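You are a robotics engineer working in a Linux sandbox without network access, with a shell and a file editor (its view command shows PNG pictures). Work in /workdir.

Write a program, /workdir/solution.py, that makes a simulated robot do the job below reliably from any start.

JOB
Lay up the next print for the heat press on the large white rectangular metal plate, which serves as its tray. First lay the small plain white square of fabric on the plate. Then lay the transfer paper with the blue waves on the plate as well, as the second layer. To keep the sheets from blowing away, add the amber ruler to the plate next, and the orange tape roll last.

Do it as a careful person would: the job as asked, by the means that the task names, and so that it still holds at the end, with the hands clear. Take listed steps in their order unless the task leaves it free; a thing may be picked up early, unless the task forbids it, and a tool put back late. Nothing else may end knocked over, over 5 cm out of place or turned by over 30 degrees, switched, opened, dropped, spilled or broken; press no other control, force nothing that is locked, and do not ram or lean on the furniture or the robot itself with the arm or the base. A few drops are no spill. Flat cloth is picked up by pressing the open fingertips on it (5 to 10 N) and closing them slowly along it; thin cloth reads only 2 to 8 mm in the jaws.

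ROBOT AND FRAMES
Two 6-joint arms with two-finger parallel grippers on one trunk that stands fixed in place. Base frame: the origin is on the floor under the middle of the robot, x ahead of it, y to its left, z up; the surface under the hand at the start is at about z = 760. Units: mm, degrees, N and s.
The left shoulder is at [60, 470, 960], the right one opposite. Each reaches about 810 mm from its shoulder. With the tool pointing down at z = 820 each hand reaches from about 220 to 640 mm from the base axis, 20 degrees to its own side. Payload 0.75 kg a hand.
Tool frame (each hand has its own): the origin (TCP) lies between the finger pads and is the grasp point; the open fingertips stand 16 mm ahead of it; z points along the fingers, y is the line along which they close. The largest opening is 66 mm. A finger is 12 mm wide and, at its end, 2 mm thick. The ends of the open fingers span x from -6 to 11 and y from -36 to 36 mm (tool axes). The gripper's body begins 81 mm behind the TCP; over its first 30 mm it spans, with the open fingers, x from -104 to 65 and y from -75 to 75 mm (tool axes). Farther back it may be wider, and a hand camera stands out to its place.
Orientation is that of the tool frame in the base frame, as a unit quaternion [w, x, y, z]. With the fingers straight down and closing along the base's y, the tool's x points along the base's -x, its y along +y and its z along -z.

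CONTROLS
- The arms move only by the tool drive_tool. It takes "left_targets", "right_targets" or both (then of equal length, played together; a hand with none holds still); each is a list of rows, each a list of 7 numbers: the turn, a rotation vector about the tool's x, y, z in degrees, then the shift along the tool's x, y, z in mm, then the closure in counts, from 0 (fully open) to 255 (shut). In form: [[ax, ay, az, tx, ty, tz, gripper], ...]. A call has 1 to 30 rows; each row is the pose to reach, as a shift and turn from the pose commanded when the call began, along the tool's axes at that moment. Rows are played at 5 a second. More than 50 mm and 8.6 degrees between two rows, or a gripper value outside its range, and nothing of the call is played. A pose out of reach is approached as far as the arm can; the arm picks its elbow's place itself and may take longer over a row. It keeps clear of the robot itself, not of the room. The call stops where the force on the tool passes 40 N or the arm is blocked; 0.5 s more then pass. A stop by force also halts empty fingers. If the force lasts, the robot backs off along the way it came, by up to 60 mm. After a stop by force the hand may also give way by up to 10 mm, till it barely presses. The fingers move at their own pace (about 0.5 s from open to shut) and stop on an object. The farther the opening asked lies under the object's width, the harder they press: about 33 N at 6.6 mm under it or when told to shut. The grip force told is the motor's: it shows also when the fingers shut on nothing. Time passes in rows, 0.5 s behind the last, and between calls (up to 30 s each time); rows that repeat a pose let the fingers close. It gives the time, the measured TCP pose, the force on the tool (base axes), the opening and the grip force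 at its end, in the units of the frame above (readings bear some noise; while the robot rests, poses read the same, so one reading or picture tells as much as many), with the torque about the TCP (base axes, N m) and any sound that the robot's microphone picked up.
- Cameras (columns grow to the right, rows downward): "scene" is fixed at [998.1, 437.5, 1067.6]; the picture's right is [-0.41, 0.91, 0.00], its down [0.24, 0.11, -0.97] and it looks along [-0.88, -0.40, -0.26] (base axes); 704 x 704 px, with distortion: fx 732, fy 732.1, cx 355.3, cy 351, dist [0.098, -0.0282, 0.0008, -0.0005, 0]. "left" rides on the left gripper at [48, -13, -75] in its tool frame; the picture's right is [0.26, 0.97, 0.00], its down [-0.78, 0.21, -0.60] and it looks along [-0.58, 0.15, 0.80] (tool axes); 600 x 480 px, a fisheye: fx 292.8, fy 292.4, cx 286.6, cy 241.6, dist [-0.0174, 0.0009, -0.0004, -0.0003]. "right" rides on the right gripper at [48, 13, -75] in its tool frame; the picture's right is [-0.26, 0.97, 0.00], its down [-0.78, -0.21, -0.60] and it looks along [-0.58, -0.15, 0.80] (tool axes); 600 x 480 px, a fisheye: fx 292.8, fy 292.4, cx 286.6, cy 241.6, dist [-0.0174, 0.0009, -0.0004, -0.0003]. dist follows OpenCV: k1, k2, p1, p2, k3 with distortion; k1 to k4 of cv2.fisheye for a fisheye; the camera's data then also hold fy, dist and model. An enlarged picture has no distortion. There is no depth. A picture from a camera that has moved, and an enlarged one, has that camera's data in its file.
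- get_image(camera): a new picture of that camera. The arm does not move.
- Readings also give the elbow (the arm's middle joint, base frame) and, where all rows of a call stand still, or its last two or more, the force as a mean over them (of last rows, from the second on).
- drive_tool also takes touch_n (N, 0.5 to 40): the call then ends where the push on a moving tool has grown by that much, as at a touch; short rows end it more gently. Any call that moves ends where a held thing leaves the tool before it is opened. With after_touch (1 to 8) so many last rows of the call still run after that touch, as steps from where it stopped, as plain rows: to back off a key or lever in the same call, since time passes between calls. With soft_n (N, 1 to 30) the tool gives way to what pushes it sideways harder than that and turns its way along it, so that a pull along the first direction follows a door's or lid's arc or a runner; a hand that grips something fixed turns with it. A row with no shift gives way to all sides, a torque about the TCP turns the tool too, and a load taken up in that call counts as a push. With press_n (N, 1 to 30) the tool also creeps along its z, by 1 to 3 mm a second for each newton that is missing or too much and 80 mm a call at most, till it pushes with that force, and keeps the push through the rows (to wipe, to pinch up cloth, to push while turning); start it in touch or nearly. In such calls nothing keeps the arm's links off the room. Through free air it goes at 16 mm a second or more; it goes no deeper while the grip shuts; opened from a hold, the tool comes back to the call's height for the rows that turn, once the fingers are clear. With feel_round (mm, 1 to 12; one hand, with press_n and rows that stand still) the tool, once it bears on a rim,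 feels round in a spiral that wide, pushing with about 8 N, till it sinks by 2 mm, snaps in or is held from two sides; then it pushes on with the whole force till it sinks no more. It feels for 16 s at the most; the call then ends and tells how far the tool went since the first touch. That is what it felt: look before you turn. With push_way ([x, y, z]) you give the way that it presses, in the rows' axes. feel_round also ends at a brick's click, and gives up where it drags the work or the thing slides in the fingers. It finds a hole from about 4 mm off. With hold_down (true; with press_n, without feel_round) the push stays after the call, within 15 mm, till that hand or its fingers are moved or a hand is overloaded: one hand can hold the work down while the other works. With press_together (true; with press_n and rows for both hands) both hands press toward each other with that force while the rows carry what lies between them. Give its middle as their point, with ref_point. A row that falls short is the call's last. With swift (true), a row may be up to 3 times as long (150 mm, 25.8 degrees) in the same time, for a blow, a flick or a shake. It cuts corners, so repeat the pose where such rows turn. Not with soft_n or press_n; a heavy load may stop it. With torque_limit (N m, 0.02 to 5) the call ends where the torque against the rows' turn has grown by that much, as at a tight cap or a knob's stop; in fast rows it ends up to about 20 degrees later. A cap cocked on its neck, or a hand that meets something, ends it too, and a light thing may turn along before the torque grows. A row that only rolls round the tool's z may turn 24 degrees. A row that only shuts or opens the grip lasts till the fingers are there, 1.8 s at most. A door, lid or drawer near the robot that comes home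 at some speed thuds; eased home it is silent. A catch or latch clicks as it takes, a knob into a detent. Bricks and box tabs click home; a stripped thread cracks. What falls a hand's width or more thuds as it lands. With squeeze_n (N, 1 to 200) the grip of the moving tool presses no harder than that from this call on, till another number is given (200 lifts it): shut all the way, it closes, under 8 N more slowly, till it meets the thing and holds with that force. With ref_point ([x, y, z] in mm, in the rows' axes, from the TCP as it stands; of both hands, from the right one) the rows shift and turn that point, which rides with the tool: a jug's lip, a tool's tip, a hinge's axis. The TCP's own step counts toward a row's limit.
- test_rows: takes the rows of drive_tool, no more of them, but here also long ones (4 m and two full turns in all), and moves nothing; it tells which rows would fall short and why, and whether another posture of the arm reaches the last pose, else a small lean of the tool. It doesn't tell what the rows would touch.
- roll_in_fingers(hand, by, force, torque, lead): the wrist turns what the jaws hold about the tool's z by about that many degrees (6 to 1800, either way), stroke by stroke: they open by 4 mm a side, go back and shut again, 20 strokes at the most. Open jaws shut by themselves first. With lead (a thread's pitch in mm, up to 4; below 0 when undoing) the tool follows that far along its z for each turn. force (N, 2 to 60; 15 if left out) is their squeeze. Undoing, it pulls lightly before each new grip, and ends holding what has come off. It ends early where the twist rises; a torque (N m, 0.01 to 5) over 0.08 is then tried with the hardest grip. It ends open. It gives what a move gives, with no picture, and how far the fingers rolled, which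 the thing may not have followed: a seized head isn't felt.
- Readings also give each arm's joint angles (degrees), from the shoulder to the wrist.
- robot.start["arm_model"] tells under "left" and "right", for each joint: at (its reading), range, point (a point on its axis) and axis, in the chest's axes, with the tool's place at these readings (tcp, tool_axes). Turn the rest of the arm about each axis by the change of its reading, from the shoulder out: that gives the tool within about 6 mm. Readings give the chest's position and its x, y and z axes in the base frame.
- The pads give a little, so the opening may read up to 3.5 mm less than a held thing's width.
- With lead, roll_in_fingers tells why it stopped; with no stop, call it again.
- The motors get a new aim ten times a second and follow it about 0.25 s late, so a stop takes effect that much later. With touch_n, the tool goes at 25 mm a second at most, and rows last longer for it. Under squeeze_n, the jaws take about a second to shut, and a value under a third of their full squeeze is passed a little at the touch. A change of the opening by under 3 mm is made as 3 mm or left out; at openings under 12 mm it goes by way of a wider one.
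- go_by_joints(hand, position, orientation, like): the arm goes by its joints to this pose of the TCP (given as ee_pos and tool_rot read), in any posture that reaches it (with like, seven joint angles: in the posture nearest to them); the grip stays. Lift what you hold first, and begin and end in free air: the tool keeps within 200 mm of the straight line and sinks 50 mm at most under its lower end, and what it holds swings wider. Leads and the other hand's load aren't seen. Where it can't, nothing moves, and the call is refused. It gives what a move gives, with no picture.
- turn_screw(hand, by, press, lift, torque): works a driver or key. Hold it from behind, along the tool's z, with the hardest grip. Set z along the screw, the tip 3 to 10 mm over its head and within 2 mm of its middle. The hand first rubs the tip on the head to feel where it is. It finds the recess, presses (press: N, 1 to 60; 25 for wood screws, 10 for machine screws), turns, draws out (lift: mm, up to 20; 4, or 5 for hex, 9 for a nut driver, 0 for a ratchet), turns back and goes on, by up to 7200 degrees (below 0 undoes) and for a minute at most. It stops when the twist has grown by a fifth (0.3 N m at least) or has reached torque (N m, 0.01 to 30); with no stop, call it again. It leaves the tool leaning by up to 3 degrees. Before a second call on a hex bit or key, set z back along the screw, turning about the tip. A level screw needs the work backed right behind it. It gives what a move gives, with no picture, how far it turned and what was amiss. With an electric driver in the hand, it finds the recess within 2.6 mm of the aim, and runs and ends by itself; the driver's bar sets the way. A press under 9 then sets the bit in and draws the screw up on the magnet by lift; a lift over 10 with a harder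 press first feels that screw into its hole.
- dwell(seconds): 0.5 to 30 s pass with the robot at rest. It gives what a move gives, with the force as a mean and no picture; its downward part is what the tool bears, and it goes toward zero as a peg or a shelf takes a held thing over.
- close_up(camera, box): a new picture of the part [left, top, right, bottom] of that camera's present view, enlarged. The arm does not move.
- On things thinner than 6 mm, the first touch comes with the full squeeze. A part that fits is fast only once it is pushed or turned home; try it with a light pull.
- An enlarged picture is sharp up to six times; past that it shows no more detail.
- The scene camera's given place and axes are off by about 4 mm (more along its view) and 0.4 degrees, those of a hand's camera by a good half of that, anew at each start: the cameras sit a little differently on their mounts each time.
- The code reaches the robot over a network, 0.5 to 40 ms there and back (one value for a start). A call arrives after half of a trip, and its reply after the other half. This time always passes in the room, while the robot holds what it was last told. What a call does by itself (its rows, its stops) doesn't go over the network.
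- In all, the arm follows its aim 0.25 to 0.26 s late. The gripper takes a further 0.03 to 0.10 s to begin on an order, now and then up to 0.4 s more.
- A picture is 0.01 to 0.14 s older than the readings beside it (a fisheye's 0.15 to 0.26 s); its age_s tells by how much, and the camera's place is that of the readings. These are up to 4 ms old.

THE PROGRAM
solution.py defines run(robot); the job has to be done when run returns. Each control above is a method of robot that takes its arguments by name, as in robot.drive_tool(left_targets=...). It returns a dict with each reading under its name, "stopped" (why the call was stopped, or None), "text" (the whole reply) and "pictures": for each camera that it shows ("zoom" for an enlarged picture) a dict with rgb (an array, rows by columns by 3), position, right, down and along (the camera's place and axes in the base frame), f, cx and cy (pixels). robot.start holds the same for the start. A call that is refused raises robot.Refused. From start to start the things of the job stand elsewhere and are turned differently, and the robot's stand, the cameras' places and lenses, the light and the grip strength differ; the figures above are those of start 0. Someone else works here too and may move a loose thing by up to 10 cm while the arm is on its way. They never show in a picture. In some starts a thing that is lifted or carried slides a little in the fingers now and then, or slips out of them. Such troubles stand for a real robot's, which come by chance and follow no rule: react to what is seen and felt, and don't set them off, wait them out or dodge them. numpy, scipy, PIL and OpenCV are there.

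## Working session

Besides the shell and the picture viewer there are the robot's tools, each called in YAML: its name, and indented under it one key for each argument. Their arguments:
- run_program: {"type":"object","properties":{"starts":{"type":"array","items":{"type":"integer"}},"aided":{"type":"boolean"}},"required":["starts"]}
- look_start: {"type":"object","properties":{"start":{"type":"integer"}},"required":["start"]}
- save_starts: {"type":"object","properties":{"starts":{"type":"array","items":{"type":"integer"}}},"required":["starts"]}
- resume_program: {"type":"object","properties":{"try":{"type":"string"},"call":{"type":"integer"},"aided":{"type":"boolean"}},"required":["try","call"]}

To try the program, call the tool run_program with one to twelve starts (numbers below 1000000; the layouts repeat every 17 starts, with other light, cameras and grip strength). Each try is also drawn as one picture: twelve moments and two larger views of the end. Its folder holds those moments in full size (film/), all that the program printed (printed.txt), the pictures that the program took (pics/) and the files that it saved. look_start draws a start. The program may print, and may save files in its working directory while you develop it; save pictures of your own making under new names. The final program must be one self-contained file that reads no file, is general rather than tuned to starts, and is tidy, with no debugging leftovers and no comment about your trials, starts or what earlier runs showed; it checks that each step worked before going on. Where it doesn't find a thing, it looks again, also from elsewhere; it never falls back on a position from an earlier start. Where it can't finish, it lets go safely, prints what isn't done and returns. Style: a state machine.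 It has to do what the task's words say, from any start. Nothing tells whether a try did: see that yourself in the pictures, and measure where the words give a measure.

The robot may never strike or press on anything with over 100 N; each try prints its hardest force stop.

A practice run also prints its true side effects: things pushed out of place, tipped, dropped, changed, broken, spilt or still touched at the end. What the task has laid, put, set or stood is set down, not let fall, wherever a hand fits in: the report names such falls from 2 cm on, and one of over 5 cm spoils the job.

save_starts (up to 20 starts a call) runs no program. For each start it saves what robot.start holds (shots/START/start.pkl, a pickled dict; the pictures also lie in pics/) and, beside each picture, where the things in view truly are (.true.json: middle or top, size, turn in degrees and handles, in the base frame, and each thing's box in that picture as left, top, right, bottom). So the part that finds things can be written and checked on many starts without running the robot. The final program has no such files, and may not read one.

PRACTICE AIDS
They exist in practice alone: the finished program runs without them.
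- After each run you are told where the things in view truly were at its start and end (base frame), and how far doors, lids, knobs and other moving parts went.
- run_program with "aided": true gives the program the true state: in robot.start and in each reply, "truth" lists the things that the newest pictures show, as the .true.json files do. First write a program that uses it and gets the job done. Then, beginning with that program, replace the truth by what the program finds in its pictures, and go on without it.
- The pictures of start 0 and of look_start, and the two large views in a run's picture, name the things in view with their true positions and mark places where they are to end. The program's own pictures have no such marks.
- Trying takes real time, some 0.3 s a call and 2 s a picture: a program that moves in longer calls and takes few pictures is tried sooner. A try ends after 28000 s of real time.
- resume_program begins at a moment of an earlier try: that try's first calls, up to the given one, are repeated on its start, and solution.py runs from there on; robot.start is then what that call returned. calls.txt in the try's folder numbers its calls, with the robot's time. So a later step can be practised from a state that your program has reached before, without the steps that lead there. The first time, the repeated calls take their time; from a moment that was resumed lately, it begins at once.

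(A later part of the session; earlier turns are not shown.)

```bash
cd /workdir && cat src/30_vision.py
```

```text
# ---------------------------------------------------------------- things

HIDDEN, DARK, WHITE, BLUE, PINK, ORANGE = range(6)
CELL = 2.5                                          # mm in a cell of the top view
GRID = np.stack(np.meshgrid(np.arange(170.0, 770.0, CELL), np.arange(-380.0, 720.0, CELL)), axis=-1)


def cell_of(points):
    return (np.asarray(points)[..., :2] - GRID[0, 0]) / CELL


def raised(points, height):
    return np.concatenate([points, np.zeros_like(points[..., :1]) + TABLE_Z + height], axis=-1)


def to_base(points, place):
    return spin(points, place[2]) + place[:2]


def to_own(points, place):
    return spin(np.asarray(points)[..., :2] - place[:2], -place[2])


@dataclass(frozen=True)
class Kind:
    """A thing's shape and colours. Its place is (x, y, bearing of its length)."""
    name: str
    length: float
    width: float
    thickness: float
    colour: int
    motif: int = None           # the colour of a print on it
    hole: float = 0.0           # a ring's inner diameter

    @property
    def yaws(self):
        """The turns at which it looks different."""
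        return [0.0] if self.hole else np.arange(0.0, 90.0 if self.length == self.width else 180.0, 5.0)

    def depth(self, points):
        """How far points, in the thing's own axes, lie inside its outline."""
        if self.hole:
            radius = np.linalg.norm(points, axis=-1)
            return np.minimum(self.length / 2 - radius, radius - self.hole / 2)
        return np.minimum(self.length / 2 - np.abs(points[..., 0]), self.width / 2 - np.abs(points[..., 1]))

    def body(self, place, margin, low, high):
        """The corners of a convex body round it."""
        if self.hole:
            corners = np.array([heading(angle) for angle in range(0, 360, 30)]) * (self.length / 2 + margin + 1.0)
        else:
            corners = np.array([[1, 1], [1, -1], [-1, -1], [-1, 1]]) * (np.array([self.length, self.width]) / 2 + margin)
        return np.vstack([raised(to_base(corners, place), height) for height in (low, high)])

    def outline(self):
        """Points along its edges and their outward normals, in its own axes."""
        if self.hole:
            rays = np.array([heading(angle) for angle in range(0, 360, 4)])
            return rays * self.length / 2, rays
        points, normals = [], []
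        for angle in range(0, 360, 90):
            out, along = (self.length, self.width) if angle % 180 == 0 else (self.width, self.length)
            steps = np.linspace(5.0 - along / 2, along / 2 - 5.0, max(6, round(along / 4)))
            points.append(spin(np.c_[np.full(len(steps), out / 2), steps], angle))
            normals.append(np.tile(heading(angle), (len(steps), 1)))
        return np.vstack(points), np.vstack(normals)


PLATE = Kind("plate", 178.0, 127.0, 1.0, WHITE)
FABRIC = Kind("fabric square", 90.0, 80.0, 1.3, WHITE)
PAPER = Kind("wave transfer", 99.5, 99.5, 0.5, WHITE, motif=BLUE)
OTHER_PAPER = Kind("other transfer", 99.5, 99.5, 0.5, WHITE, motif=PINK)
RULER = Kind("ruler", 150.0, 28.0, 3.0, ORANGE)
TAPE = Kind("tape roll", 92.0, 92.0, 12.0, ORANGE, hole=75.0)
LAYERS = (FABRIC, PAPER, RULER, TAPE)
KINDS = (PLATE, FABRIC, PAPER, OTHER_PAPER, RULER, TAPE)


# ---------------------------------------------------------------- pictures

def colour_classes(rgb, white):
    red, green, blue = np.moveaxis(rgb / white, 2, 0)
    classes = np.full(red.shape, DARK, np.uint8)
    bright = np.maximum(red, blue) > 0.6
    classes[bright] = WHITE
    classes[bright & (blue - red > 0.25 * blue)] = BLUE
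    classes[bright & (red - green > 0.2 * red) & (blue > green)] = PINK
    classes[(red > 0.35) & (red - blue > 0.42 * red) & (green > blue)] = ORANGE
    return classes


class View:
    """One picture, with what is known of the camera that took it."""

    def __init__(self, name, picture, belief, arm=None):
        self.name, self.picture, self.belief, self.arm = name, picture, belief, arm
        rgb = cv2.GaussianBlur(picture["rgb"].astype(np.float32), (0, 0), 0.8)
        self.shades = {WHITE: rgb[..., 1], ORANGE: rgb[..., 0] - rgb[..., 2]}
        on_table = self.top(0.0, rgb)[GRID[..., 0] > 240.0]
        pale = on_table[on_table.min(axis=1) > np.maximum(160.0, 0.75 * on_table.max(axis=1))]
        self.classes = colour_classes(rgb, np.median(pale, axis=0) if len(pale) > 100 else 230.0)
        if arm:
            rows, columns = np.indices(self.classes.shape)
            self.classes[np.hypot(columns - picture["cx"], rows - picture["cy"]) > 1.05 * picture["f"]] = HIDDEN
            self.hide_hand(arm)

    # -- the camera

    def camera(self):
        """Its best known position and axes."""
        position = np.array(self.picture["position"], float)
        axes = nearest_rotation(np.array([self.picture[key] for key in ("right", "down", "along")], float).T)
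        mount = self.belief[self.name, "mount"]
        if not self.arm:
            return position + mount[:3], turn(mount[3:]) @ axes
        read_tcp, read_axes = self.arm.as_read()
        tcp, tool = self.arm.tool()
        return (tcp + tool @ (read_axes.T @ (position - read_tcp) + mount[:3]),
                tool @ turn(mount[3:]) @ read_axes.T @ axes)

    def camera_link(self):
        """How the camera's shift and turn follow from the unknowns."""
        if not self.arm:
            return self.belief.link({(self.name, "mount"): np.eye(6)})
        tcp, tool = self.arm.tool()
        lever = np.eye(6)
        lever[:3, 3:] = np.radians(np.cross(np.eye(3), self.camera()[0] - tcp)).T
        return self.belief.link({(self.name, "offsets"): lever @ self.arm.forward(self.arm.true_angles)[2],
                                 (self.name, "trim"): lever,
                                 (self.name, "mount"): np.kron(np.eye(2), tool)})

    def project(self, points, camera=None):
        """The pixels at which points are seen; far outside the picture for those that cannot be."""
        position, axes = camera or self.camera()
        x, y, z = np.moveaxis((points - position) @ axes, -1, 0)
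        k = self.picture["dist"]
        off_axis = np.maximum(np.hypot(x, y), 1e-9)
        angle = np.arctan2(off_axis, z)
        if self.picture.get("model") == "fisheye":
            scale = angle * np.polyval([k[3], k[2], k[1], k[0], 1.0], angle ** 2) / off_axis
            u, v = x * scale, y * scale
        else:
            scale = np.tan(np.minimum(angle, 0.9)) / off_axis
            x, y = x * scale, y * scale
            square = x * x + y * y
            radial = np.polyval([k[4], k[1], k[0], 1.0], square)
            u = x * radial + 2 * k[2] * x * y + k[3] * (square + 2 * x * x)
            v = y * radial + 2 * k[3] * x * y + k[2] * (square + 2 * y * y)
        return np.stack([self.picture["f"] * u + self.picture["cx"],
                         self.picture["fy"] * v + self.picture["cy"]], axis=-1)

    # -- what hides the table

    def hide(self, corners, classes=None):
        """Mark the convex body with these corners as hiding what lies behind it."""
        shares = np.linspace(0.0, 0.5, 4)[:, None, None, None]
        points = (corners[None, :, None] * shares + corners[None, None] * (1.0 - shares)).reshape(-1, 3)
        hull = cv2.convexHull(np.round(self.project(points)).astype(np.int32))
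        cv2.fillConvexPoly(self.classes if classes is None else classes, hull, HIDDEN)

    def hide_hand(self, arm):
        tcp, axes = arm.tool()
        sections = [(19.0, 9.0, 5.0), (-35.0, 18.0, 30.0), (-85.0, 22.0, 32.0)]    # z, half width, thickness
        for side in (-1.0, 1.0):
            corners = [(x, side * (arm.width / 2 + y), z) for z, half, thick in sections
                       for x in (-half, half) for y in (-3.0, thick)]
            self.hide(np.array(corners) @ axes.T + tcp)

    def without(self, bodies):
        """The colour classes with these bodies blanked out."""
        classes = self.classes.copy()
        for corners in bodies:
            self.hide(corners, classes)
        return classes

    def top(self, height=0.0, image=None):
        """The colour classes, or another image, on a level plane as seen from above."""
        points = raised(GRID, height)
        pixels = self.project(points).astype(np.float32)
        rays = self.camera()[0] - points
        pixels[rays[..., 2] < 0.24 * np.linalg.norm(rays, axis=-1)] = -10.0
        return cv2.remap(self.classes if image is None else image, pixels, None, cv2.INTER_NEAREST)

    # -- finding things

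    def search(self, kind):
        """The place that looks most like this kind of thing, or None."""
        top = self.top(kind.thickness / 2)
        own = top == kind.colour
        if kind is RULER:
            own = cv2.morphologyEx(own.astype(np.uint8), cv2.MORPH_CLOSE, np.ones((4, 4))) > 0
        motif = top == kind.motif
        if own.sum() < 100 or (kind.motif and motif.sum() < 30):
            return None
        inside = np.where(own | motif | ((top > DARK) & (kind is PLATE)), 1.0,
                          np.where(top > WHITE, -4.0, -1.5)) * (top != HIDDEN)
        around = np.where(own, -1.5, 1.0) * (top != HIDDEN)
        size = math.ceil((math.hypot(kind.length, kind.width) / 2 + 10.0) / CELL)
        steps = np.arange(-size, size + 1) * CELL
        stencil = np.stack(np.meshgrid(steps, steps), axis=-1)

        def mean(image, mask):
            return cv2.filter2D(image.astype(np.float32), -1, (mask / mask.sum()).astype(np.float32),
                                borderType=cv2.BORDER_CONSTANT)

        best, place = 0.35, None
        for yaw in kind.yaws:
            depth = kind.depth(spin(stencil, -yaw))
            score = (mean(inside, depth > 1.0) + mean(around, (depth < -3.0) & (depth > -10.0))) / 2
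            if kind.motif:
                score = score * (mean(motif, depth > 1.0) > 0.03)
            cell = np.unravel_index(np.argmax(score * (GRID[..., 0] > 225.0)), score.shape)
            if score[cell] > best:
                best, place = score[cell], np.r_[GRID[cell], yaw]
        return place

    def edges(self, kind, pixels, across, reach):
        """For each outline pixel: how far outward the thing's edge is seen, and whether one is."""
        steps = np.arange(-reach - 2.5, reach + 2.51, 0.5)
        path = np.moveaxis(pixels[:, None, ::-1] + steps[:, None] * across[:, None, ::-1], -1, 0)
        hidden = map_coordinates(self.classes, path, order=0, cval=HIDDEN) == HIDDEN
        shade = map_coordinates(self.shades[kind.colour], path, order=1)
        drop = np.where(hidden[:, :-4] | hidden[:, 4:], 0.0, np.maximum(shade[:, :-4] - shade[:, 4:], 0.0))
        steps = steps[2:-2]
        peak = 3 + np.argmax((drop * np.exp(-0.5 * (steps / reach) ** 2))[:, 3:-3], axis=1)
        near = peak[:, None] + np.arange(-3, 4)
        weight = np.take_along_axis(drop, near, axis=1) ** 2
        middle = len(steps) // 2 + 2
        visible = ~hidden[:, middle - 6:middle + 7].any(axis=1)
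        offset = (weight * steps[near]).sum(axis=1) / (weight.sum(axis=1) + 1e-9)
        return offset, visible & (weight[:, 3] > 18.0 ** 2), visible

    def fit(self, kind, place, covariance, base):
        """Match a thing's outline to the picture's edges.

        The unknowns are the camera's shift and turn, the change of the thing's place, and how
        much blur swells it; `covariance` says how free the first nine are.
        """
        position, axes = self.camera()
        points, normals = kind.outline()
        facing_away = (spin(normals, place[2]) * (spin(points, place[2]) + place[:2] - position[:2])).sum(1) > 0
        heights = (base + kind.thickness * np.where(facing_away, 1.0, 0.0))[:, None]

        def pixels_of(change, outline=points):
            world = raised(spin(outline, place[2] + change[8]) + place[:2] + change[6:8], heights)
            return self.project(world, (position + change[:3], turn(change[3:6]) @ axes))

        prior = np.linalg.inv(np.pad(covariance, (0, 1)) + np.diag([0.0] * 9 + [0.25 ** 2]))
        expected = np.r_[np.zeros(9), 0.3]
        change = expected.copy()
        for reach in (24.0, 16.0, 10.0, 6.0, 3.0, 3.0):
            pixels = pixels_of(change)
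            along = pixels_of(change, points + spin(normals, 90.0)) - pixels
            outward = pixels_of(change, points + normals) - pixels
            across = spin(along, 90.0) / (np.linalg.norm(along, axis=1, keepdims=True) + 1e-9)
            per_mm = (across * outward).sum(axis=1)
            across *= np.sign(per_mm)[:, None]
            slopes = np.c_[np.array([((pixels_of(change + step) - pixels) * across).sum(axis=1) * 20.0
                                     for step in 0.05 * np.eye(10)[:9]]).T, np.ones(len(points))]
            doubt = math.sqrt(np.median(np.einsum("ij,jk,ik->i", slopes[:, :9], covariance, slopes[:, :9])))
            reach = min(reach, math.ceil(3.0 + 3.0 * doubt))
            offset, found, visible = self.edges(kind, pixels, across, reach)
            if found.sum() < 12:
                return Match(change[:9], covariance, 0.0, visible.mean())
            sigma = 0.35 + 0.2 * np.abs(per_mm)
            miss, step = offset - change[9], np.zeros(10)
            for scale in (reach / 2.0, reach / 4.0, reach / 6.0):
                weight = found / sigma ** 2 / (1.0 + ((miss - slopes @ step) / scale) ** 2)
                information = prior + slopes.T @ (weight[:, None] * slopes)
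                step = np.linalg.solve(information, slopes.T @ (weight * miss) + prior @ (expected - change))
            change = change + step
        agrees = found & (np.abs(miss - slopes @ step) < 0.7 + 0.5 * np.abs(per_mm))
        return Match(change[:9], np.linalg.inv(information)[:9, :9], agrees.mean(), visible.mean())


@dataclass(frozen=True)
class Match:
    change: np.ndarray
    covariance: np.ndarray
    support: float              # share of the outline that lies on an edge
    visible: float              # share of the outline that the picture could show

    @property
    def quality(self):
        return self.support / max(self.visible, 0.05)
```

```bash
cd /workdir && cat src/40_table.py src/50_plan.py
```

```text
# ---------------------------------------------------------------- the table

class Table:
    """What lies where, kept up from the pictures of all cameras."""

    LOOSE = np.array([15.0, 15.0, 12.0])            # doubt in the place of a thing that was just found
    CLUTTER_HEIGHT = 56.0                           # taken for anything that is not a known thing
    SHELF_X, SHELF_HEIGHT = 205.0, 78.0             # the robot's own stand

    def __init__(self, robot, belief, arms):
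        self.robot, self.belief, self.arms = robot, belief, arms
        self.known = set()                          # things whose place holds
        self.laid = []                              # things on the plate, from the bottom up
        self.clutter = np.zeros(GRID.shape[:2])     # evidence of other things
        self.clutter_distance = np.full(GRID.shape[:2], 1000.0)
        self.view = None
        belief.reset(("scene", "mount"), [8.0] * 3 + [0.6] * 3)
        for side in arms:
            belief.reset((side, "mount"), [2.0] * 3 + [0.22] * 3)
        for kind in KINDS:
            belief.reset(kind, self.LOOSE, [400.0, 150.0, 0.0])

    def place(self, kind):
        return self.belief[kind].copy()

    def expect(self, kind, place):
        self.belief.reset(kind, self.LOOSE / 2, place)
        self.known.add(kind)

    def look(self, camera):
        return self.study(camera, self.robot.get_image(camera=camera)["pictures"][camera])

    def study(self, camera, picture):
        """Bring the things' places up to date from a picture. Returns those that it shows."""
        view = self.view = View(camera, picture, self.belief, self.arms.get(camera))
        loads = [arm.load for arm in self.arms.values()]
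        if view.arm and view.arm.load:
            view.hide(self.load_body(view.arm))
        free = [kind for kind in KINDS if kind not in loads and not (kind in self.laid and kind.colour == WHITE)]
        seen = [kind for kind in sorted(free, key=lambda kind: kind not in self.known) if self.locate(view, kind)]
        if view.arm and seen and not any(loads) and self.known.issuperset((PLATE, *LAYERS)):
            self.note_clutter(view)
        return seen

    @staticmethod
    def load_body(arm):
        pose, kind = arm.pose, arm.load
        if kind.colour == WHITE:
            return kind.body(arm.grip.place_held(pose), 4.0, max(pose.height - 50.0, 0.0), pose.height)
        return kind.body(arm.grip.place_held(pose), 4.0, pose.height - 3.0, pose.height + kind.thickness + 3.0)

    def locate(self, view, kind):
        """Follow a thing from its known place, or find it anew. Returns whether it was seen."""
        base = 2.5 if kind in self.laid else 0.0
        camera_link = view.camera_link()
        link = np.vstack([camera_link, self.belief.link({kind: np.eye(3)})])
        tracked = None
        if kind in self.known:
            self.belief.loosen(kind, [0.3, 0.3, 0.2])
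            tracked = view.fit(kind, self.place(kind), self.belief.spread(link), base)
        match = tracked if tracked and tracked.quality > 0.7 and tracked.support > 0.2 else None
        if not tracked or (view.arm and tracked.quality < 0.9):
            guess = view.search(kind)
            if guess is not None:
                free = np.pad(self.belief.spread(camera_link), (0, 3)) + np.diag(np.r_[np.zeros(6), self.LOOSE ** 2])
                fresh = view.fit(kind, guess, free, base)
                if fresh.quality > 0.8 and fresh.support > max(0.6, tracked.support + 0.1 if tracked else 0.0):
                    self.belief.reset(kind, self.LOOSE, guess)
                    self.known.add(kind)
                    match = fresh
        if match:
            self.belief.update(link, match.change, match.covariance)
        elif tracked and tracked.visible > 0.4 and view.arm:
            self.known.discard(kind)
        return match is not None

    def note_clutter(self, view):
        """Whatever else is bright, half way up its height, counts as an obstacle."""
        bodies = [kind.body(self.place(kind), 5.0, 0.0, kind.thickness + 3.0) for kind in self.known]
        top = view.top(self.CLUTTER_HEIGHT / 2, view.without(bodies))
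        foreign = ((top == WHITE) | (top == BLUE)) & (GRID[..., 0] > 250.0)
        self.clutter = np.clip(self.clutter + foreign - 2.0 * (top == DARK), -2.0, 3.0)
        solid = cv2.morphologyEx((self.clutter > 0).astype(np.uint8), cv2.MORPH_OPEN, np.ones((4, 4)))
        self.clutter_distance = CELL * cv2.distanceTransform(1 - solid, cv2.DIST_L2, 3)

    def clearance(self, points, ignore):
        """The least level distance from these points to anything that stands as high as they do."""
        heights = points[:, 2] - TABLE_Z
        distance = map_coordinates(self.clutter_distance, cell_of(points).T[::-1], order=1, mode="nearest")
        gaps = [distance[heights < self.CLUTTER_HEIGHT], points[heights < self.SHELF_HEIGHT, 0] - self.SHELF_X]
        for kind in self.known.difference(ignore):
            gaps.append(-kind.depth(to_own(points[heights < kind.thickness + 5.0], self.place(kind))))
        return np.concatenate(gaps).min(initial=100.0)


# ---------------------------------------------------------------- planning

@dataclass(frozen=True)
class Grip:
    """How the hand stands on a thing, in the thing's own axes."""
    taken: tuple                # the fingertips' middle as they come down
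    held: tuple                 # and once they have shut
    yaw: float
    opening: float
    roll: float = 0.0
    cost: float = 0.0

    def pick(self, place, lean):
        return Pose(*to_base(self.taken, place), 0.0, place[2] + self.yaw, lean, self.roll)

    def put(self, place, lean):
        return Pose(*to_base(self.held, place), 0.0, place[2] + self.yaw, lean)

    def place_held(self, pose):
        yaw = pose.yaw - self.yaw
        return np.r_[pose.xy - spin(self.held, yaw), yaw]


PAPER_FOLD = 30.0               # of the paper's edge is gathered between the fingers
PAPER_OPENING = 44.0
FABRIC_OPENING = 28.0


def grips(kind):
    if kind is FABRIC:
        return [Grip((0.0, 0.0), (0.0, 0.0), yaw, FABRIC_OPENING, cost=0.0 if yaw % 180 else 0.5)
                for yaw in range(0, 360, 90)]
    if kind is PAPER:
        # One finger stands on the paper and the other, a little lower, on the table beside it.
        inner = PAPER.length / 2 - PAPER_FOLD
        return [Grip(tuple((inner + PAPER_OPENING / 2) * heading(side)), tuple(inner * heading(side)),
                     side - 90.0 * way, PAPER_OPENING, roll=-0.6 * way)
                for side in range(0, 360, 90) for way in (-1, 1)]
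    if kind is RULER:
        return [Grip((along, 0.0), (along, 0.0), yaw, opening, cost=(along / 25.0) ** 2 + (48.0 - opening) / 10.0)
                for along in (0.0, -20.0, 20.0, -40.0, 40.0) for yaw in (0.0, 180.0) for opening in (48.0, 39.0)]
    wall = (TAPE.length + TAPE.hole) / 4
    return [Grip(tuple(wall * heading(side)), tuple(wall * heading(side)), side - 90.0 * way, 32.0)
            for side in range(0, 360, 20) for way in (-1, 1)]


def berths(kind, table):
    """The places on the plate where a thing may lie, in the plate's axes."""
    if kind is RULER:
        return [(0.0, side * 47.0, yaw) for side in (-1, 1) for yaw in (0.0, 180.0)]
    if kind is TAPE:
        ruler = to_own(table.place(RULER), table.place(PLATE))[1]
        room = np.clip(abs(ruler) - RULER.width / 2, 27.0, 40.0)
        return [(0.0, math.copysign((PLATE.width / 2 - room) / 2, -ruler), yaw) for yaw in range(0, 360, 20)]
    return [(0.0, 0.0, yaw) for yaw in range(0, 360, 90)]


def hand_points(pose, opening):
    """Points on the outside of the fingers and on the underside of the gripper's body."""
    fingers = [(x, side * (opening / 2 + y), z) for z, half, thick in
               [(16.0, 6.0, 2.0), (4.0, 9.0, 8.0), (-15.0, 13.0, 17.0), (-38.0, 18.0, 28.0)]
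               for x in (-half, half) for y in (0.0, thick) for side in (-1, 1)]
    body = [(x, y, -81.0) for x in (-104.0, 0.0, 65.0) for y in (-75.0, 0.0, 75.0)]
    return np.array(fingers + body) @ pose.axes.T + pose.tcp


@dataclass(frozen=True)
class Plan:
    kind: Kind
    arm: Arm
    grip: Grip
    berth: tuple
    pick_lean: float
    put_lean: float

    def pick(self, table):
        return self.grip.pick(table.place(self.kind), self.pick_lean)

    def target(self, table):
        plate = table.place(PLATE)
        return np.r_[to_base(self.berth[:2], plate), plate[2] + self.berth[2]]

    def put(self, table):
        return self.grip.put(self.target(table), self.put_lean)


def crowding(gap, wanted):
    return 20.0 * max(0.0, 1.0 - gap / wanted) ** 2


def strain(arm, pose):
    """What it costs to work in a pose."""
    if not arm.reaches(pose.at(0.0)) or not arm.reaches(pose.at(60.0)):
        return math.inf
    return (max(0.0, arm.stretch(pose) - 565.0) / 30.0) ** 2 + (arm.twist(pose) / 110.0) ** 4


def pick_cost(plan, table):
    pose, sheet = plan.pick(table), plan.kind.colour == WHITE
    cost = strain(plan.arm, pose)
    if cost < math.inf:
        cost += (pose.lean / 15.0) ** 2 + plan.grip.cost
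        cost += crowding(table.clearance(hand_points(pose, plan.grip.opening), [plan.kind]), 6.0)
        if sheet:
            cost += 0.5 * math.sin(math.radians(plan.arm.twist(pose))) ** 2
    return cost


def put_cost(plan, table):
    pose = plan.put(table)
    cost = strain(plan.arm, pose)
    if cost < math.inf:
        cost += (pose.lean / 25.0) ** 2 + ((plan.put_lean - plan.pick_lean) / 20.0) ** 2
        under = [PLATE, FABRIC, PAPER, plan.kind]
        cost += crowding(table.clearance(hand_points(pose, plan.grip.opening), under), 6.0)
        body = plan.kind.body(plan.target(table), 0.0, 10.0, 10.0)
        cost += crowding(table.clearance(body, under + [RULER]), 15.0)
        if plan.kind is FABRIC and plan.berth[2] % 180:
            cost += 0.3
    return cost


def best_berth(plan, table):
    """The cheapest way to set down what a plan picks up, and its cost."""
    leans = range(0, 46, 5) if plan.kind.colour == WHITE else [plan.pick_lean]
    options = [replace(plan, berth=berth, put_lean=lean) for berth in berths(plan.kind, table) for lean in leans]
    return min(((put_cost(option, table), option) for option in options), key=lambda pair: pair[0])


def make_plan(kind, table, arms):
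    picks = [Plan(kind, arm, grip, (0.0, 0.0, 0.0), lean, lean)
             for arm in arms for grip in grips(kind) for lean in range(0, 36, 5)]
    lowest, best = math.inf, None
    for cost, pick in sorted(((pick_cost(pick, table), pick) for pick in picks), key=lambda pair: pair[0]):
        if cost >= lowest:
            break
        rest, plan = best_berth(pick, table)
        if cost + rest < lowest:
            lowest, best = cost + rest, plan
    return best


def lookout(arm, point, height, yaw=None):
    """A pose from which the arm's camera has a spot of the table in the open part of its picture."""
    yaw = 0.7 * bearing(point - arm.shoulder[:2]) if yaw is None else yaw
    for lean in range(0, 41, 4):
        ahead = (height + 91.0) * math.tan(math.radians(lean + 8.0)) - 48.0 - 1.5 * lean
        pose = Pose(*(point - ahead * heading(yaw)), height, yaw, lean)
        if pose.x > 260.0 and arm.reaches(pose):
            return pose
    return None
```

```bash
cd /workdir && cat src/60_job.py dev/wrap.py dev/build.sh
```

```text
# ---------------------------------------------------------------- the job

class State(Enum):
    SURVEY = auto()
    FIND = auto()
    APPROACH = auto()
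    GRASP = auto()
    CARRY = auto()
    LAY = auto()
    CHECK = auto()
    RECOVER = auto()
    FINISH = auto()
    DONE = auto()


TRAVEL = 95.0                   # fingertip height that clears everything on the table
HANG = {FABRIC: 50.0, PAPER: 65.0, RULER: 5.0, TAPE: 7.0}       # how far a thing hangs below the fingertips
PINCH_FORCE = 8.0
SPOTS = [np.array([x, y]) for x in (320.0, 500.0) for y in (-150.0, 100.0, 330.0, 540.0)]


class Job:
    def __init__(self, robot):
        self.robot = robot
        belief = Belief()
        self.arms = {side: Arm(robot, side, belief) for side in ("left", "right")}
        self.table = Table(robot, belief, self.arms)
        self.plan = None
        self.tries = Counter()

    def run(self):
        state = State.SURVEY
        while state is not State.DONE:
            state = getattr(self, state.name.lower())()

    @property
    def layer(self):
        """The next thing to go on the plate."""
        return LAYERS[len(self.table.laid)]

    # -- getting about

    def rise(self, arm, height=TRAVEL):
        if arm.pose.height < height - 15.0:
            return arm.move(arm.pose.at(height), pace=20.0)
        return None

    def park(self, arm):
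        pose = Pose(330.0, 40.0 + 440.0 * arm.sign, 220.0, -15.0 * arm.sign, 5.0)
        if not arm.near(pose, 30.0, 10.0):
            self.rise(arm)
            arm.move(pose, pace=45.0)

    def travel(self, arm, pose):
        """Take an empty hand to a pose high over the table, with the other one out of its way."""
        for other in self.arms.values():
            if other is not arm:
                self.park(other)
        return self.rise(arm) or arm.move(pose, pace=45.0)

    def inspect(self, point, height=210.0):
        """Look at a spot of the table with the handier arm. Returns the things seen."""
        for arm in sorted(self.arms.values(), key=lambda arm: np.linalg.norm(point - arm.shoulder[:2])):
            pose = lookout(arm, point, height)
            if pose and not arm.load:
                arm.opening = FULL_OPEN
                self.travel(arm, pose)
                return self.table.look(arm.side)
        return []

    def seek(self, kind):
        """Look for a thing: first where it was, then ever farther from there."""
        table = self.table
        if kind not in table.known:
            table.look("scene")
        last = table.place(kind)[:2]
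        spots = sorted(SPOTS, key=lambda spot: np.linalg.norm(spot - last))
        for spot in [last] + spots + [spot + (70.0, -110.0) for spot in spots]:
            if kind in table.known:
                break
            self.inspect(spot)
        return kind in table.known

    # -- states

    def survey(self):
        for camera in ("right", "left", "scene"):
            self.table.study(camera, self.robot.start["pictures"][camera])
        for kind in (PLATE, *reversed(LAYERS)):
            self.seek(kind)
        self.inspect(self.table.place(PLATE)[:2] + (40.0, 0.0))
        return State.FIND

    def find(self):
        if len(self.table.laid) == len(LAYERS):
            return State.FINISH
        kind = self.layer
        self.tries[kind] += 1
        if self.tries[kind] > 8 or not (self.seek(PLATE) and self.seek(kind)):
            return State.FINISH
        self.plan = make_plan(kind, self.table, self.arms.values())
        return State.APPROACH if self.plan else State.FINISH

    def approach(self):
        """Come down on the thing in stages, and look again at each."""
        plan, table = self.plan, self.table
        arm, planned = plan.arm, plan.pick(table)
        arm.opening = plan.grip.opening
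        if self.travel(arm, planned.at(TRAVEL)):
            return State.RECOVER
        for height, within in ((40.0, None), (plan.kind.thickness + 9.0, (2.5, 0.5)), (None, None)):
            seen = plan.kind in table.look(arm.side)
            pick = plan.pick(table)
            if not seen and height == 40.0:
                table.known.discard(plan.kind)
            if plan.kind not in table.known or np.linalg.norm(pick.xy - planned.xy) > 20.0:
                return State.FIND
            if height and arm.move(pick.backed(height), pace=15.0, within=within):
                return State.RECOVER
        return State.GRASP

    def grasp(self):
        plan, table = self.plan, self.table
        arm, kind, pick = plan.arm, plan.kind, plan.pick(table)
        if arm.move(pick.backed(4.0), pace=6.0):
            return State.RECOVER
        if kind.colour == WHITE:
            arm.press(PINCH_FORCE)
            table.look(arm.side)
            for _ in range(4):
                miss = pick.roll - arm.pose.roll
                if abs(miss) < 0.15:
                    break
                arm.press(PINCH_FORCE, rows=2, roll=miss)
            for _ in range(3):
                if not arm.press(PINCH_FORCE, 0.0):
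                    break
        else:
            arm.press(2.0)
            arm.press(2.0, 0.0, rows=4)
        arm.ease()
        arm.load, arm.grip = kind, plan.grip
        if not self.holds(arm) or arm.move(arm.pose.at(HANG[kind] + 20.0), pace=12.0) or not self.holds(arm):
            return State.RECOVER
        return State.CARRY

    @staticmethod
    def holds(arm):
        low, high = {RULER: (22.0, 33.0), TAPE: (3.5, 14.0)}.get(arm.load, (0.4, 10.0))
        return low < arm.width < high

    def carry(self):
        plan, table = self.plan, self.table
        arm, kind = plan.arm, plan.kind
        if arm.move(plan.put(table).at(HANG[kind] + 20.0), pace=25.0) or not self.holds(arm):
            return State.RECOVER
        table.look(arm.side)
        return State.LAY

    def lay(self):
        plan, table = self.plan, self.table
        arm, kind, put = plan.arm, plan.kind, plan.put(table)
        if kind is PAPER:
            inward = plan.target(table)[:2] - put.xy
            arm.move(put.at(50.0).shifted(inward * 0.7), pace=12.0, within=(3.0, 1.0))
        elif kind is FABRIC:
            arm.move(put.at(45.0), pace=12.0, within=(3.0, 1.0))
        else:
            arm.move(put.backed(16.0), pace=8.0, within=(1.5, 0.5))
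        arm.move(put.backed(7.0), pace=8.0)
        arm.press(2.0)
        if not self.holds(arm):
            return State.RECOVER
        if kind is FABRIC:
            arm.press(2.0, plan.grip.opening, rows=6)
            arm.ease()
        else:
            arm.ease(arm.width + 16.0)
        arm.load = None
        table.expect(kind, plan.grip.place_held(arm.pose))
        table.laid.append(kind)
        arm.move(arm.pose.at(TRAVEL), pace=15.0)
        return State.CHECK

    def check(self):
        arm = self.plan.arm
        arm.opening = FULL_OPEN
        self.travel(arm, lookout(arm, self.table.place(PLATE)[:2], 170.0))
        self.table.look(arm.side)
        return State.FIND

    def recover(self):
        arm = self.plan.arm
        arm.ease(self.plan.grip.opening)
        arm.load = None
        self.rise(arm)
        self.table.known.discard(self.plan.kind)
        return State.FIND

    def finish(self):
        for arm in self.arms.values():
            self.park(arm)
        left = LAYERS[len(self.table.laid):]
        print("Not on the plate: " + ", ".join(kind.name for kind in left) if left else "The print is laid up.")
        return State.DONE


def run(robot):
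    Job(robot).run()


# ---- dev logging
import pickle, os, traceback
START=int(os.getcwd().split('start')[-1]) if 'start' in os.getcwd() else 0
NAMES={PLATE:'blank photo plate',FABRIC:'blank fabric patch',PAPER:'wave transfer',OTHER_PAPER:'flower transfer',RULER:'amber ruler',TAPE:'heat tape roll'}
PAL=np.array([[60,0,90],[0,0,0],[255,255,255],[0,120,255],[255,80,200],[255,150,0]],np.uint8)
OUT=open('out.txt','w',buffering=1); TRUTH={}; REC=[]; CALLS=[0]; JOB=[None]
def say(*a): print('%3d'%CALLS[0],*a,file=OUT)
def fmt(p): return '(%.1f %.1f h%.1f y%.1f l%.1f r%.2f)'%(p.x,p.y,p.height,p.yaw,p.lean,p.roll)
def tplace(k):
    t=TRUTH[NAMES[k]]
    if 'own_corners' in t:
        c=np.array(t['own_corners']); return np.r_[c.mean(0)[:2],bearing(c[1]-c[0]+c[2]-c[3])]
    return np.r_[t['centre'][:2],t['yaw']+(90 if k is PLATE else 0)]
def tdesc(k):
    if NAMES[k] not in TRUTH: return '?'
    t=TRUTH[NAMES[k]]; p=tplace(k); pl=tplace(PLATE) if NAMES[PLATE] in TRUTH else np.zeros(3); o=to_own(p[:2],pl)
    s='%s at %.0f %.0f y%.0f onplate %.0f %.0f y%.0f'%(k.name[:3],*p,*o,wrap(p[2]-pl[2],90))
    if 'own_corners' in t: s+=' open %.2f top %.0f cz %s'%(t['lies_open'],t['top_z']-760,[int(c[2]-760) for c in t['own_corners']])
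    else: s+=' z %s tilt %s'%([int(z-760) for z in t['foot_top_z']],t.get('tilt'))
    return s
class Proxy:
    def __init__(s,r):
        s.r=r; s.start=r.start; s.Refused=r.Refused; s.note(r.start)
    def note(s,rep):
        for t in rep.get('truth') or []: TRUTH[t['name']]=t
        return rep
    def __getattr__(s,n):
        def f(**k):
            CALLS[0]+=1; rep=s.note(getattr(s.r,n)(**k))
            if rep['stopped']: say('   STOP',rep['stopped'][:110])
            return rep
        return f
def hook(cls,name,after):
    old=getattr(cls,name)
    def new(self,*a,**k):
        r=old(self,*a,**k); after(self,r,*a,**k); return r
    setattr(cls,name,new)
def _mv(a,r,goal,**k):
    p=a.pose; say('   move',a.side[0],fmt(goal),'err %.1f %.1f h%.1f y%.1f r%.2f w%.1f'%(p.x-goal.x,p.y-goal.y,p.height-goal.height,wrap(p.yaw-goal.yaw),p.roll-goal.roll,a.width))
def _pr(n): return lambda a,r,*x,**k: say('  ',n,np.round(x,1).tolist(),{q:round(v,2) for q,v in k.items()},fmt(a.pose),'w',a.width,'ff',a.read('finger_force'),'F',a.read('force'))
def _st(t,seen,camera,picture):
    v=t.view; im=(picture['rgb']*.75+PAL[v.classes]*.25).astype(np.uint8)
    for k in t.known:
        for u in v.project(raised(to_base(k.outline()[0],t.place(k)),k.thickness)):
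            if abs(u).max()<2000: cv2.circle(im,(int(round(u[0])),int(round(u[1]))),1,(0,255,0) if k in seen else (255,0,0),-1)
    cv2.imwrite('v%03d_%s.jpg'%(CALLS[0],camera),im[...,::-1])
    a=t.arms.get(camera); REC.append(('c%d'%CALLS[0],camera,{k:x for k,x in a.reading.items() if k not in('pictures','arm_model')} if a else None,picture,list(TRUTH.values())))
    say('   look',camera[0],' '.join('%s%s'%(k.name[:3],np.round(t.place(k)[:2]-tplace(k)[:2]).astype(int).tolist() if NAMES[k] in TRUTH else '') for k in seen),'| unk',[k.name[:3] for k in KINDS if k not in t.known],fmt(a.pose) if a else '')
    j=JOB[0]
    if j and j.plan and TRUTH and (j.plan.arm.load or j.plan.kind in t.laid or j.plan.kind not in seen): say('      T',tdesc(j.plan.kind))
hook(Arm,'move',_mv); hook(Arm,'press',_pr('press')); hook(Arm,'ease',_pr('ease')); hook(Table,'study',_st)
for _s in State:
    if _s is not State.DONE:
        def _f(j,r,_s=_s):
            p=j.plan; say(_s.name,'->',r.name,'%s %s grip %s y%d o%d lean %d/%d berth %s tw %d/%d'%(p.kind.name,p.arm.side,np.round(p.grip.taken).tolist(),p.grip.yaw,p.grip.opening,p.pick_lean,p.put_lean,np.round(p.berth).tolist(),p.arm.twist(p.pick(j.table)),p.arm.twist(p.put(j.table))) if r is State.APPROACH else '')
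        hook(Job,_s.name.lower(),_f)
def run(robot):
    px=Proxy(robot); JOB[0]=j=Job(px)
    try: j.run()
    except Exception: traceback.print_exc(file=OUT); raise
    finally:
        pickle.dump((dict(robot.start),REC),open('log.pkl','wb')); cv2.imwrite('clutter.png',(j.table.clutter*40+100).astype(np.uint8))
    if TRUTH:
        for k in (PLATE,*LAYERS): say('END',tdesc(k))
    for h in j.arms: say(h,np.round(j.table.belief[h,'offsets'],1),np.round(j.table.belief[h,'mount'],2))
cd /workdir; cat src/[1-6]*.py "$@" > solution.py; python -m py_compile solution.py && rm -rf __pycache__
```

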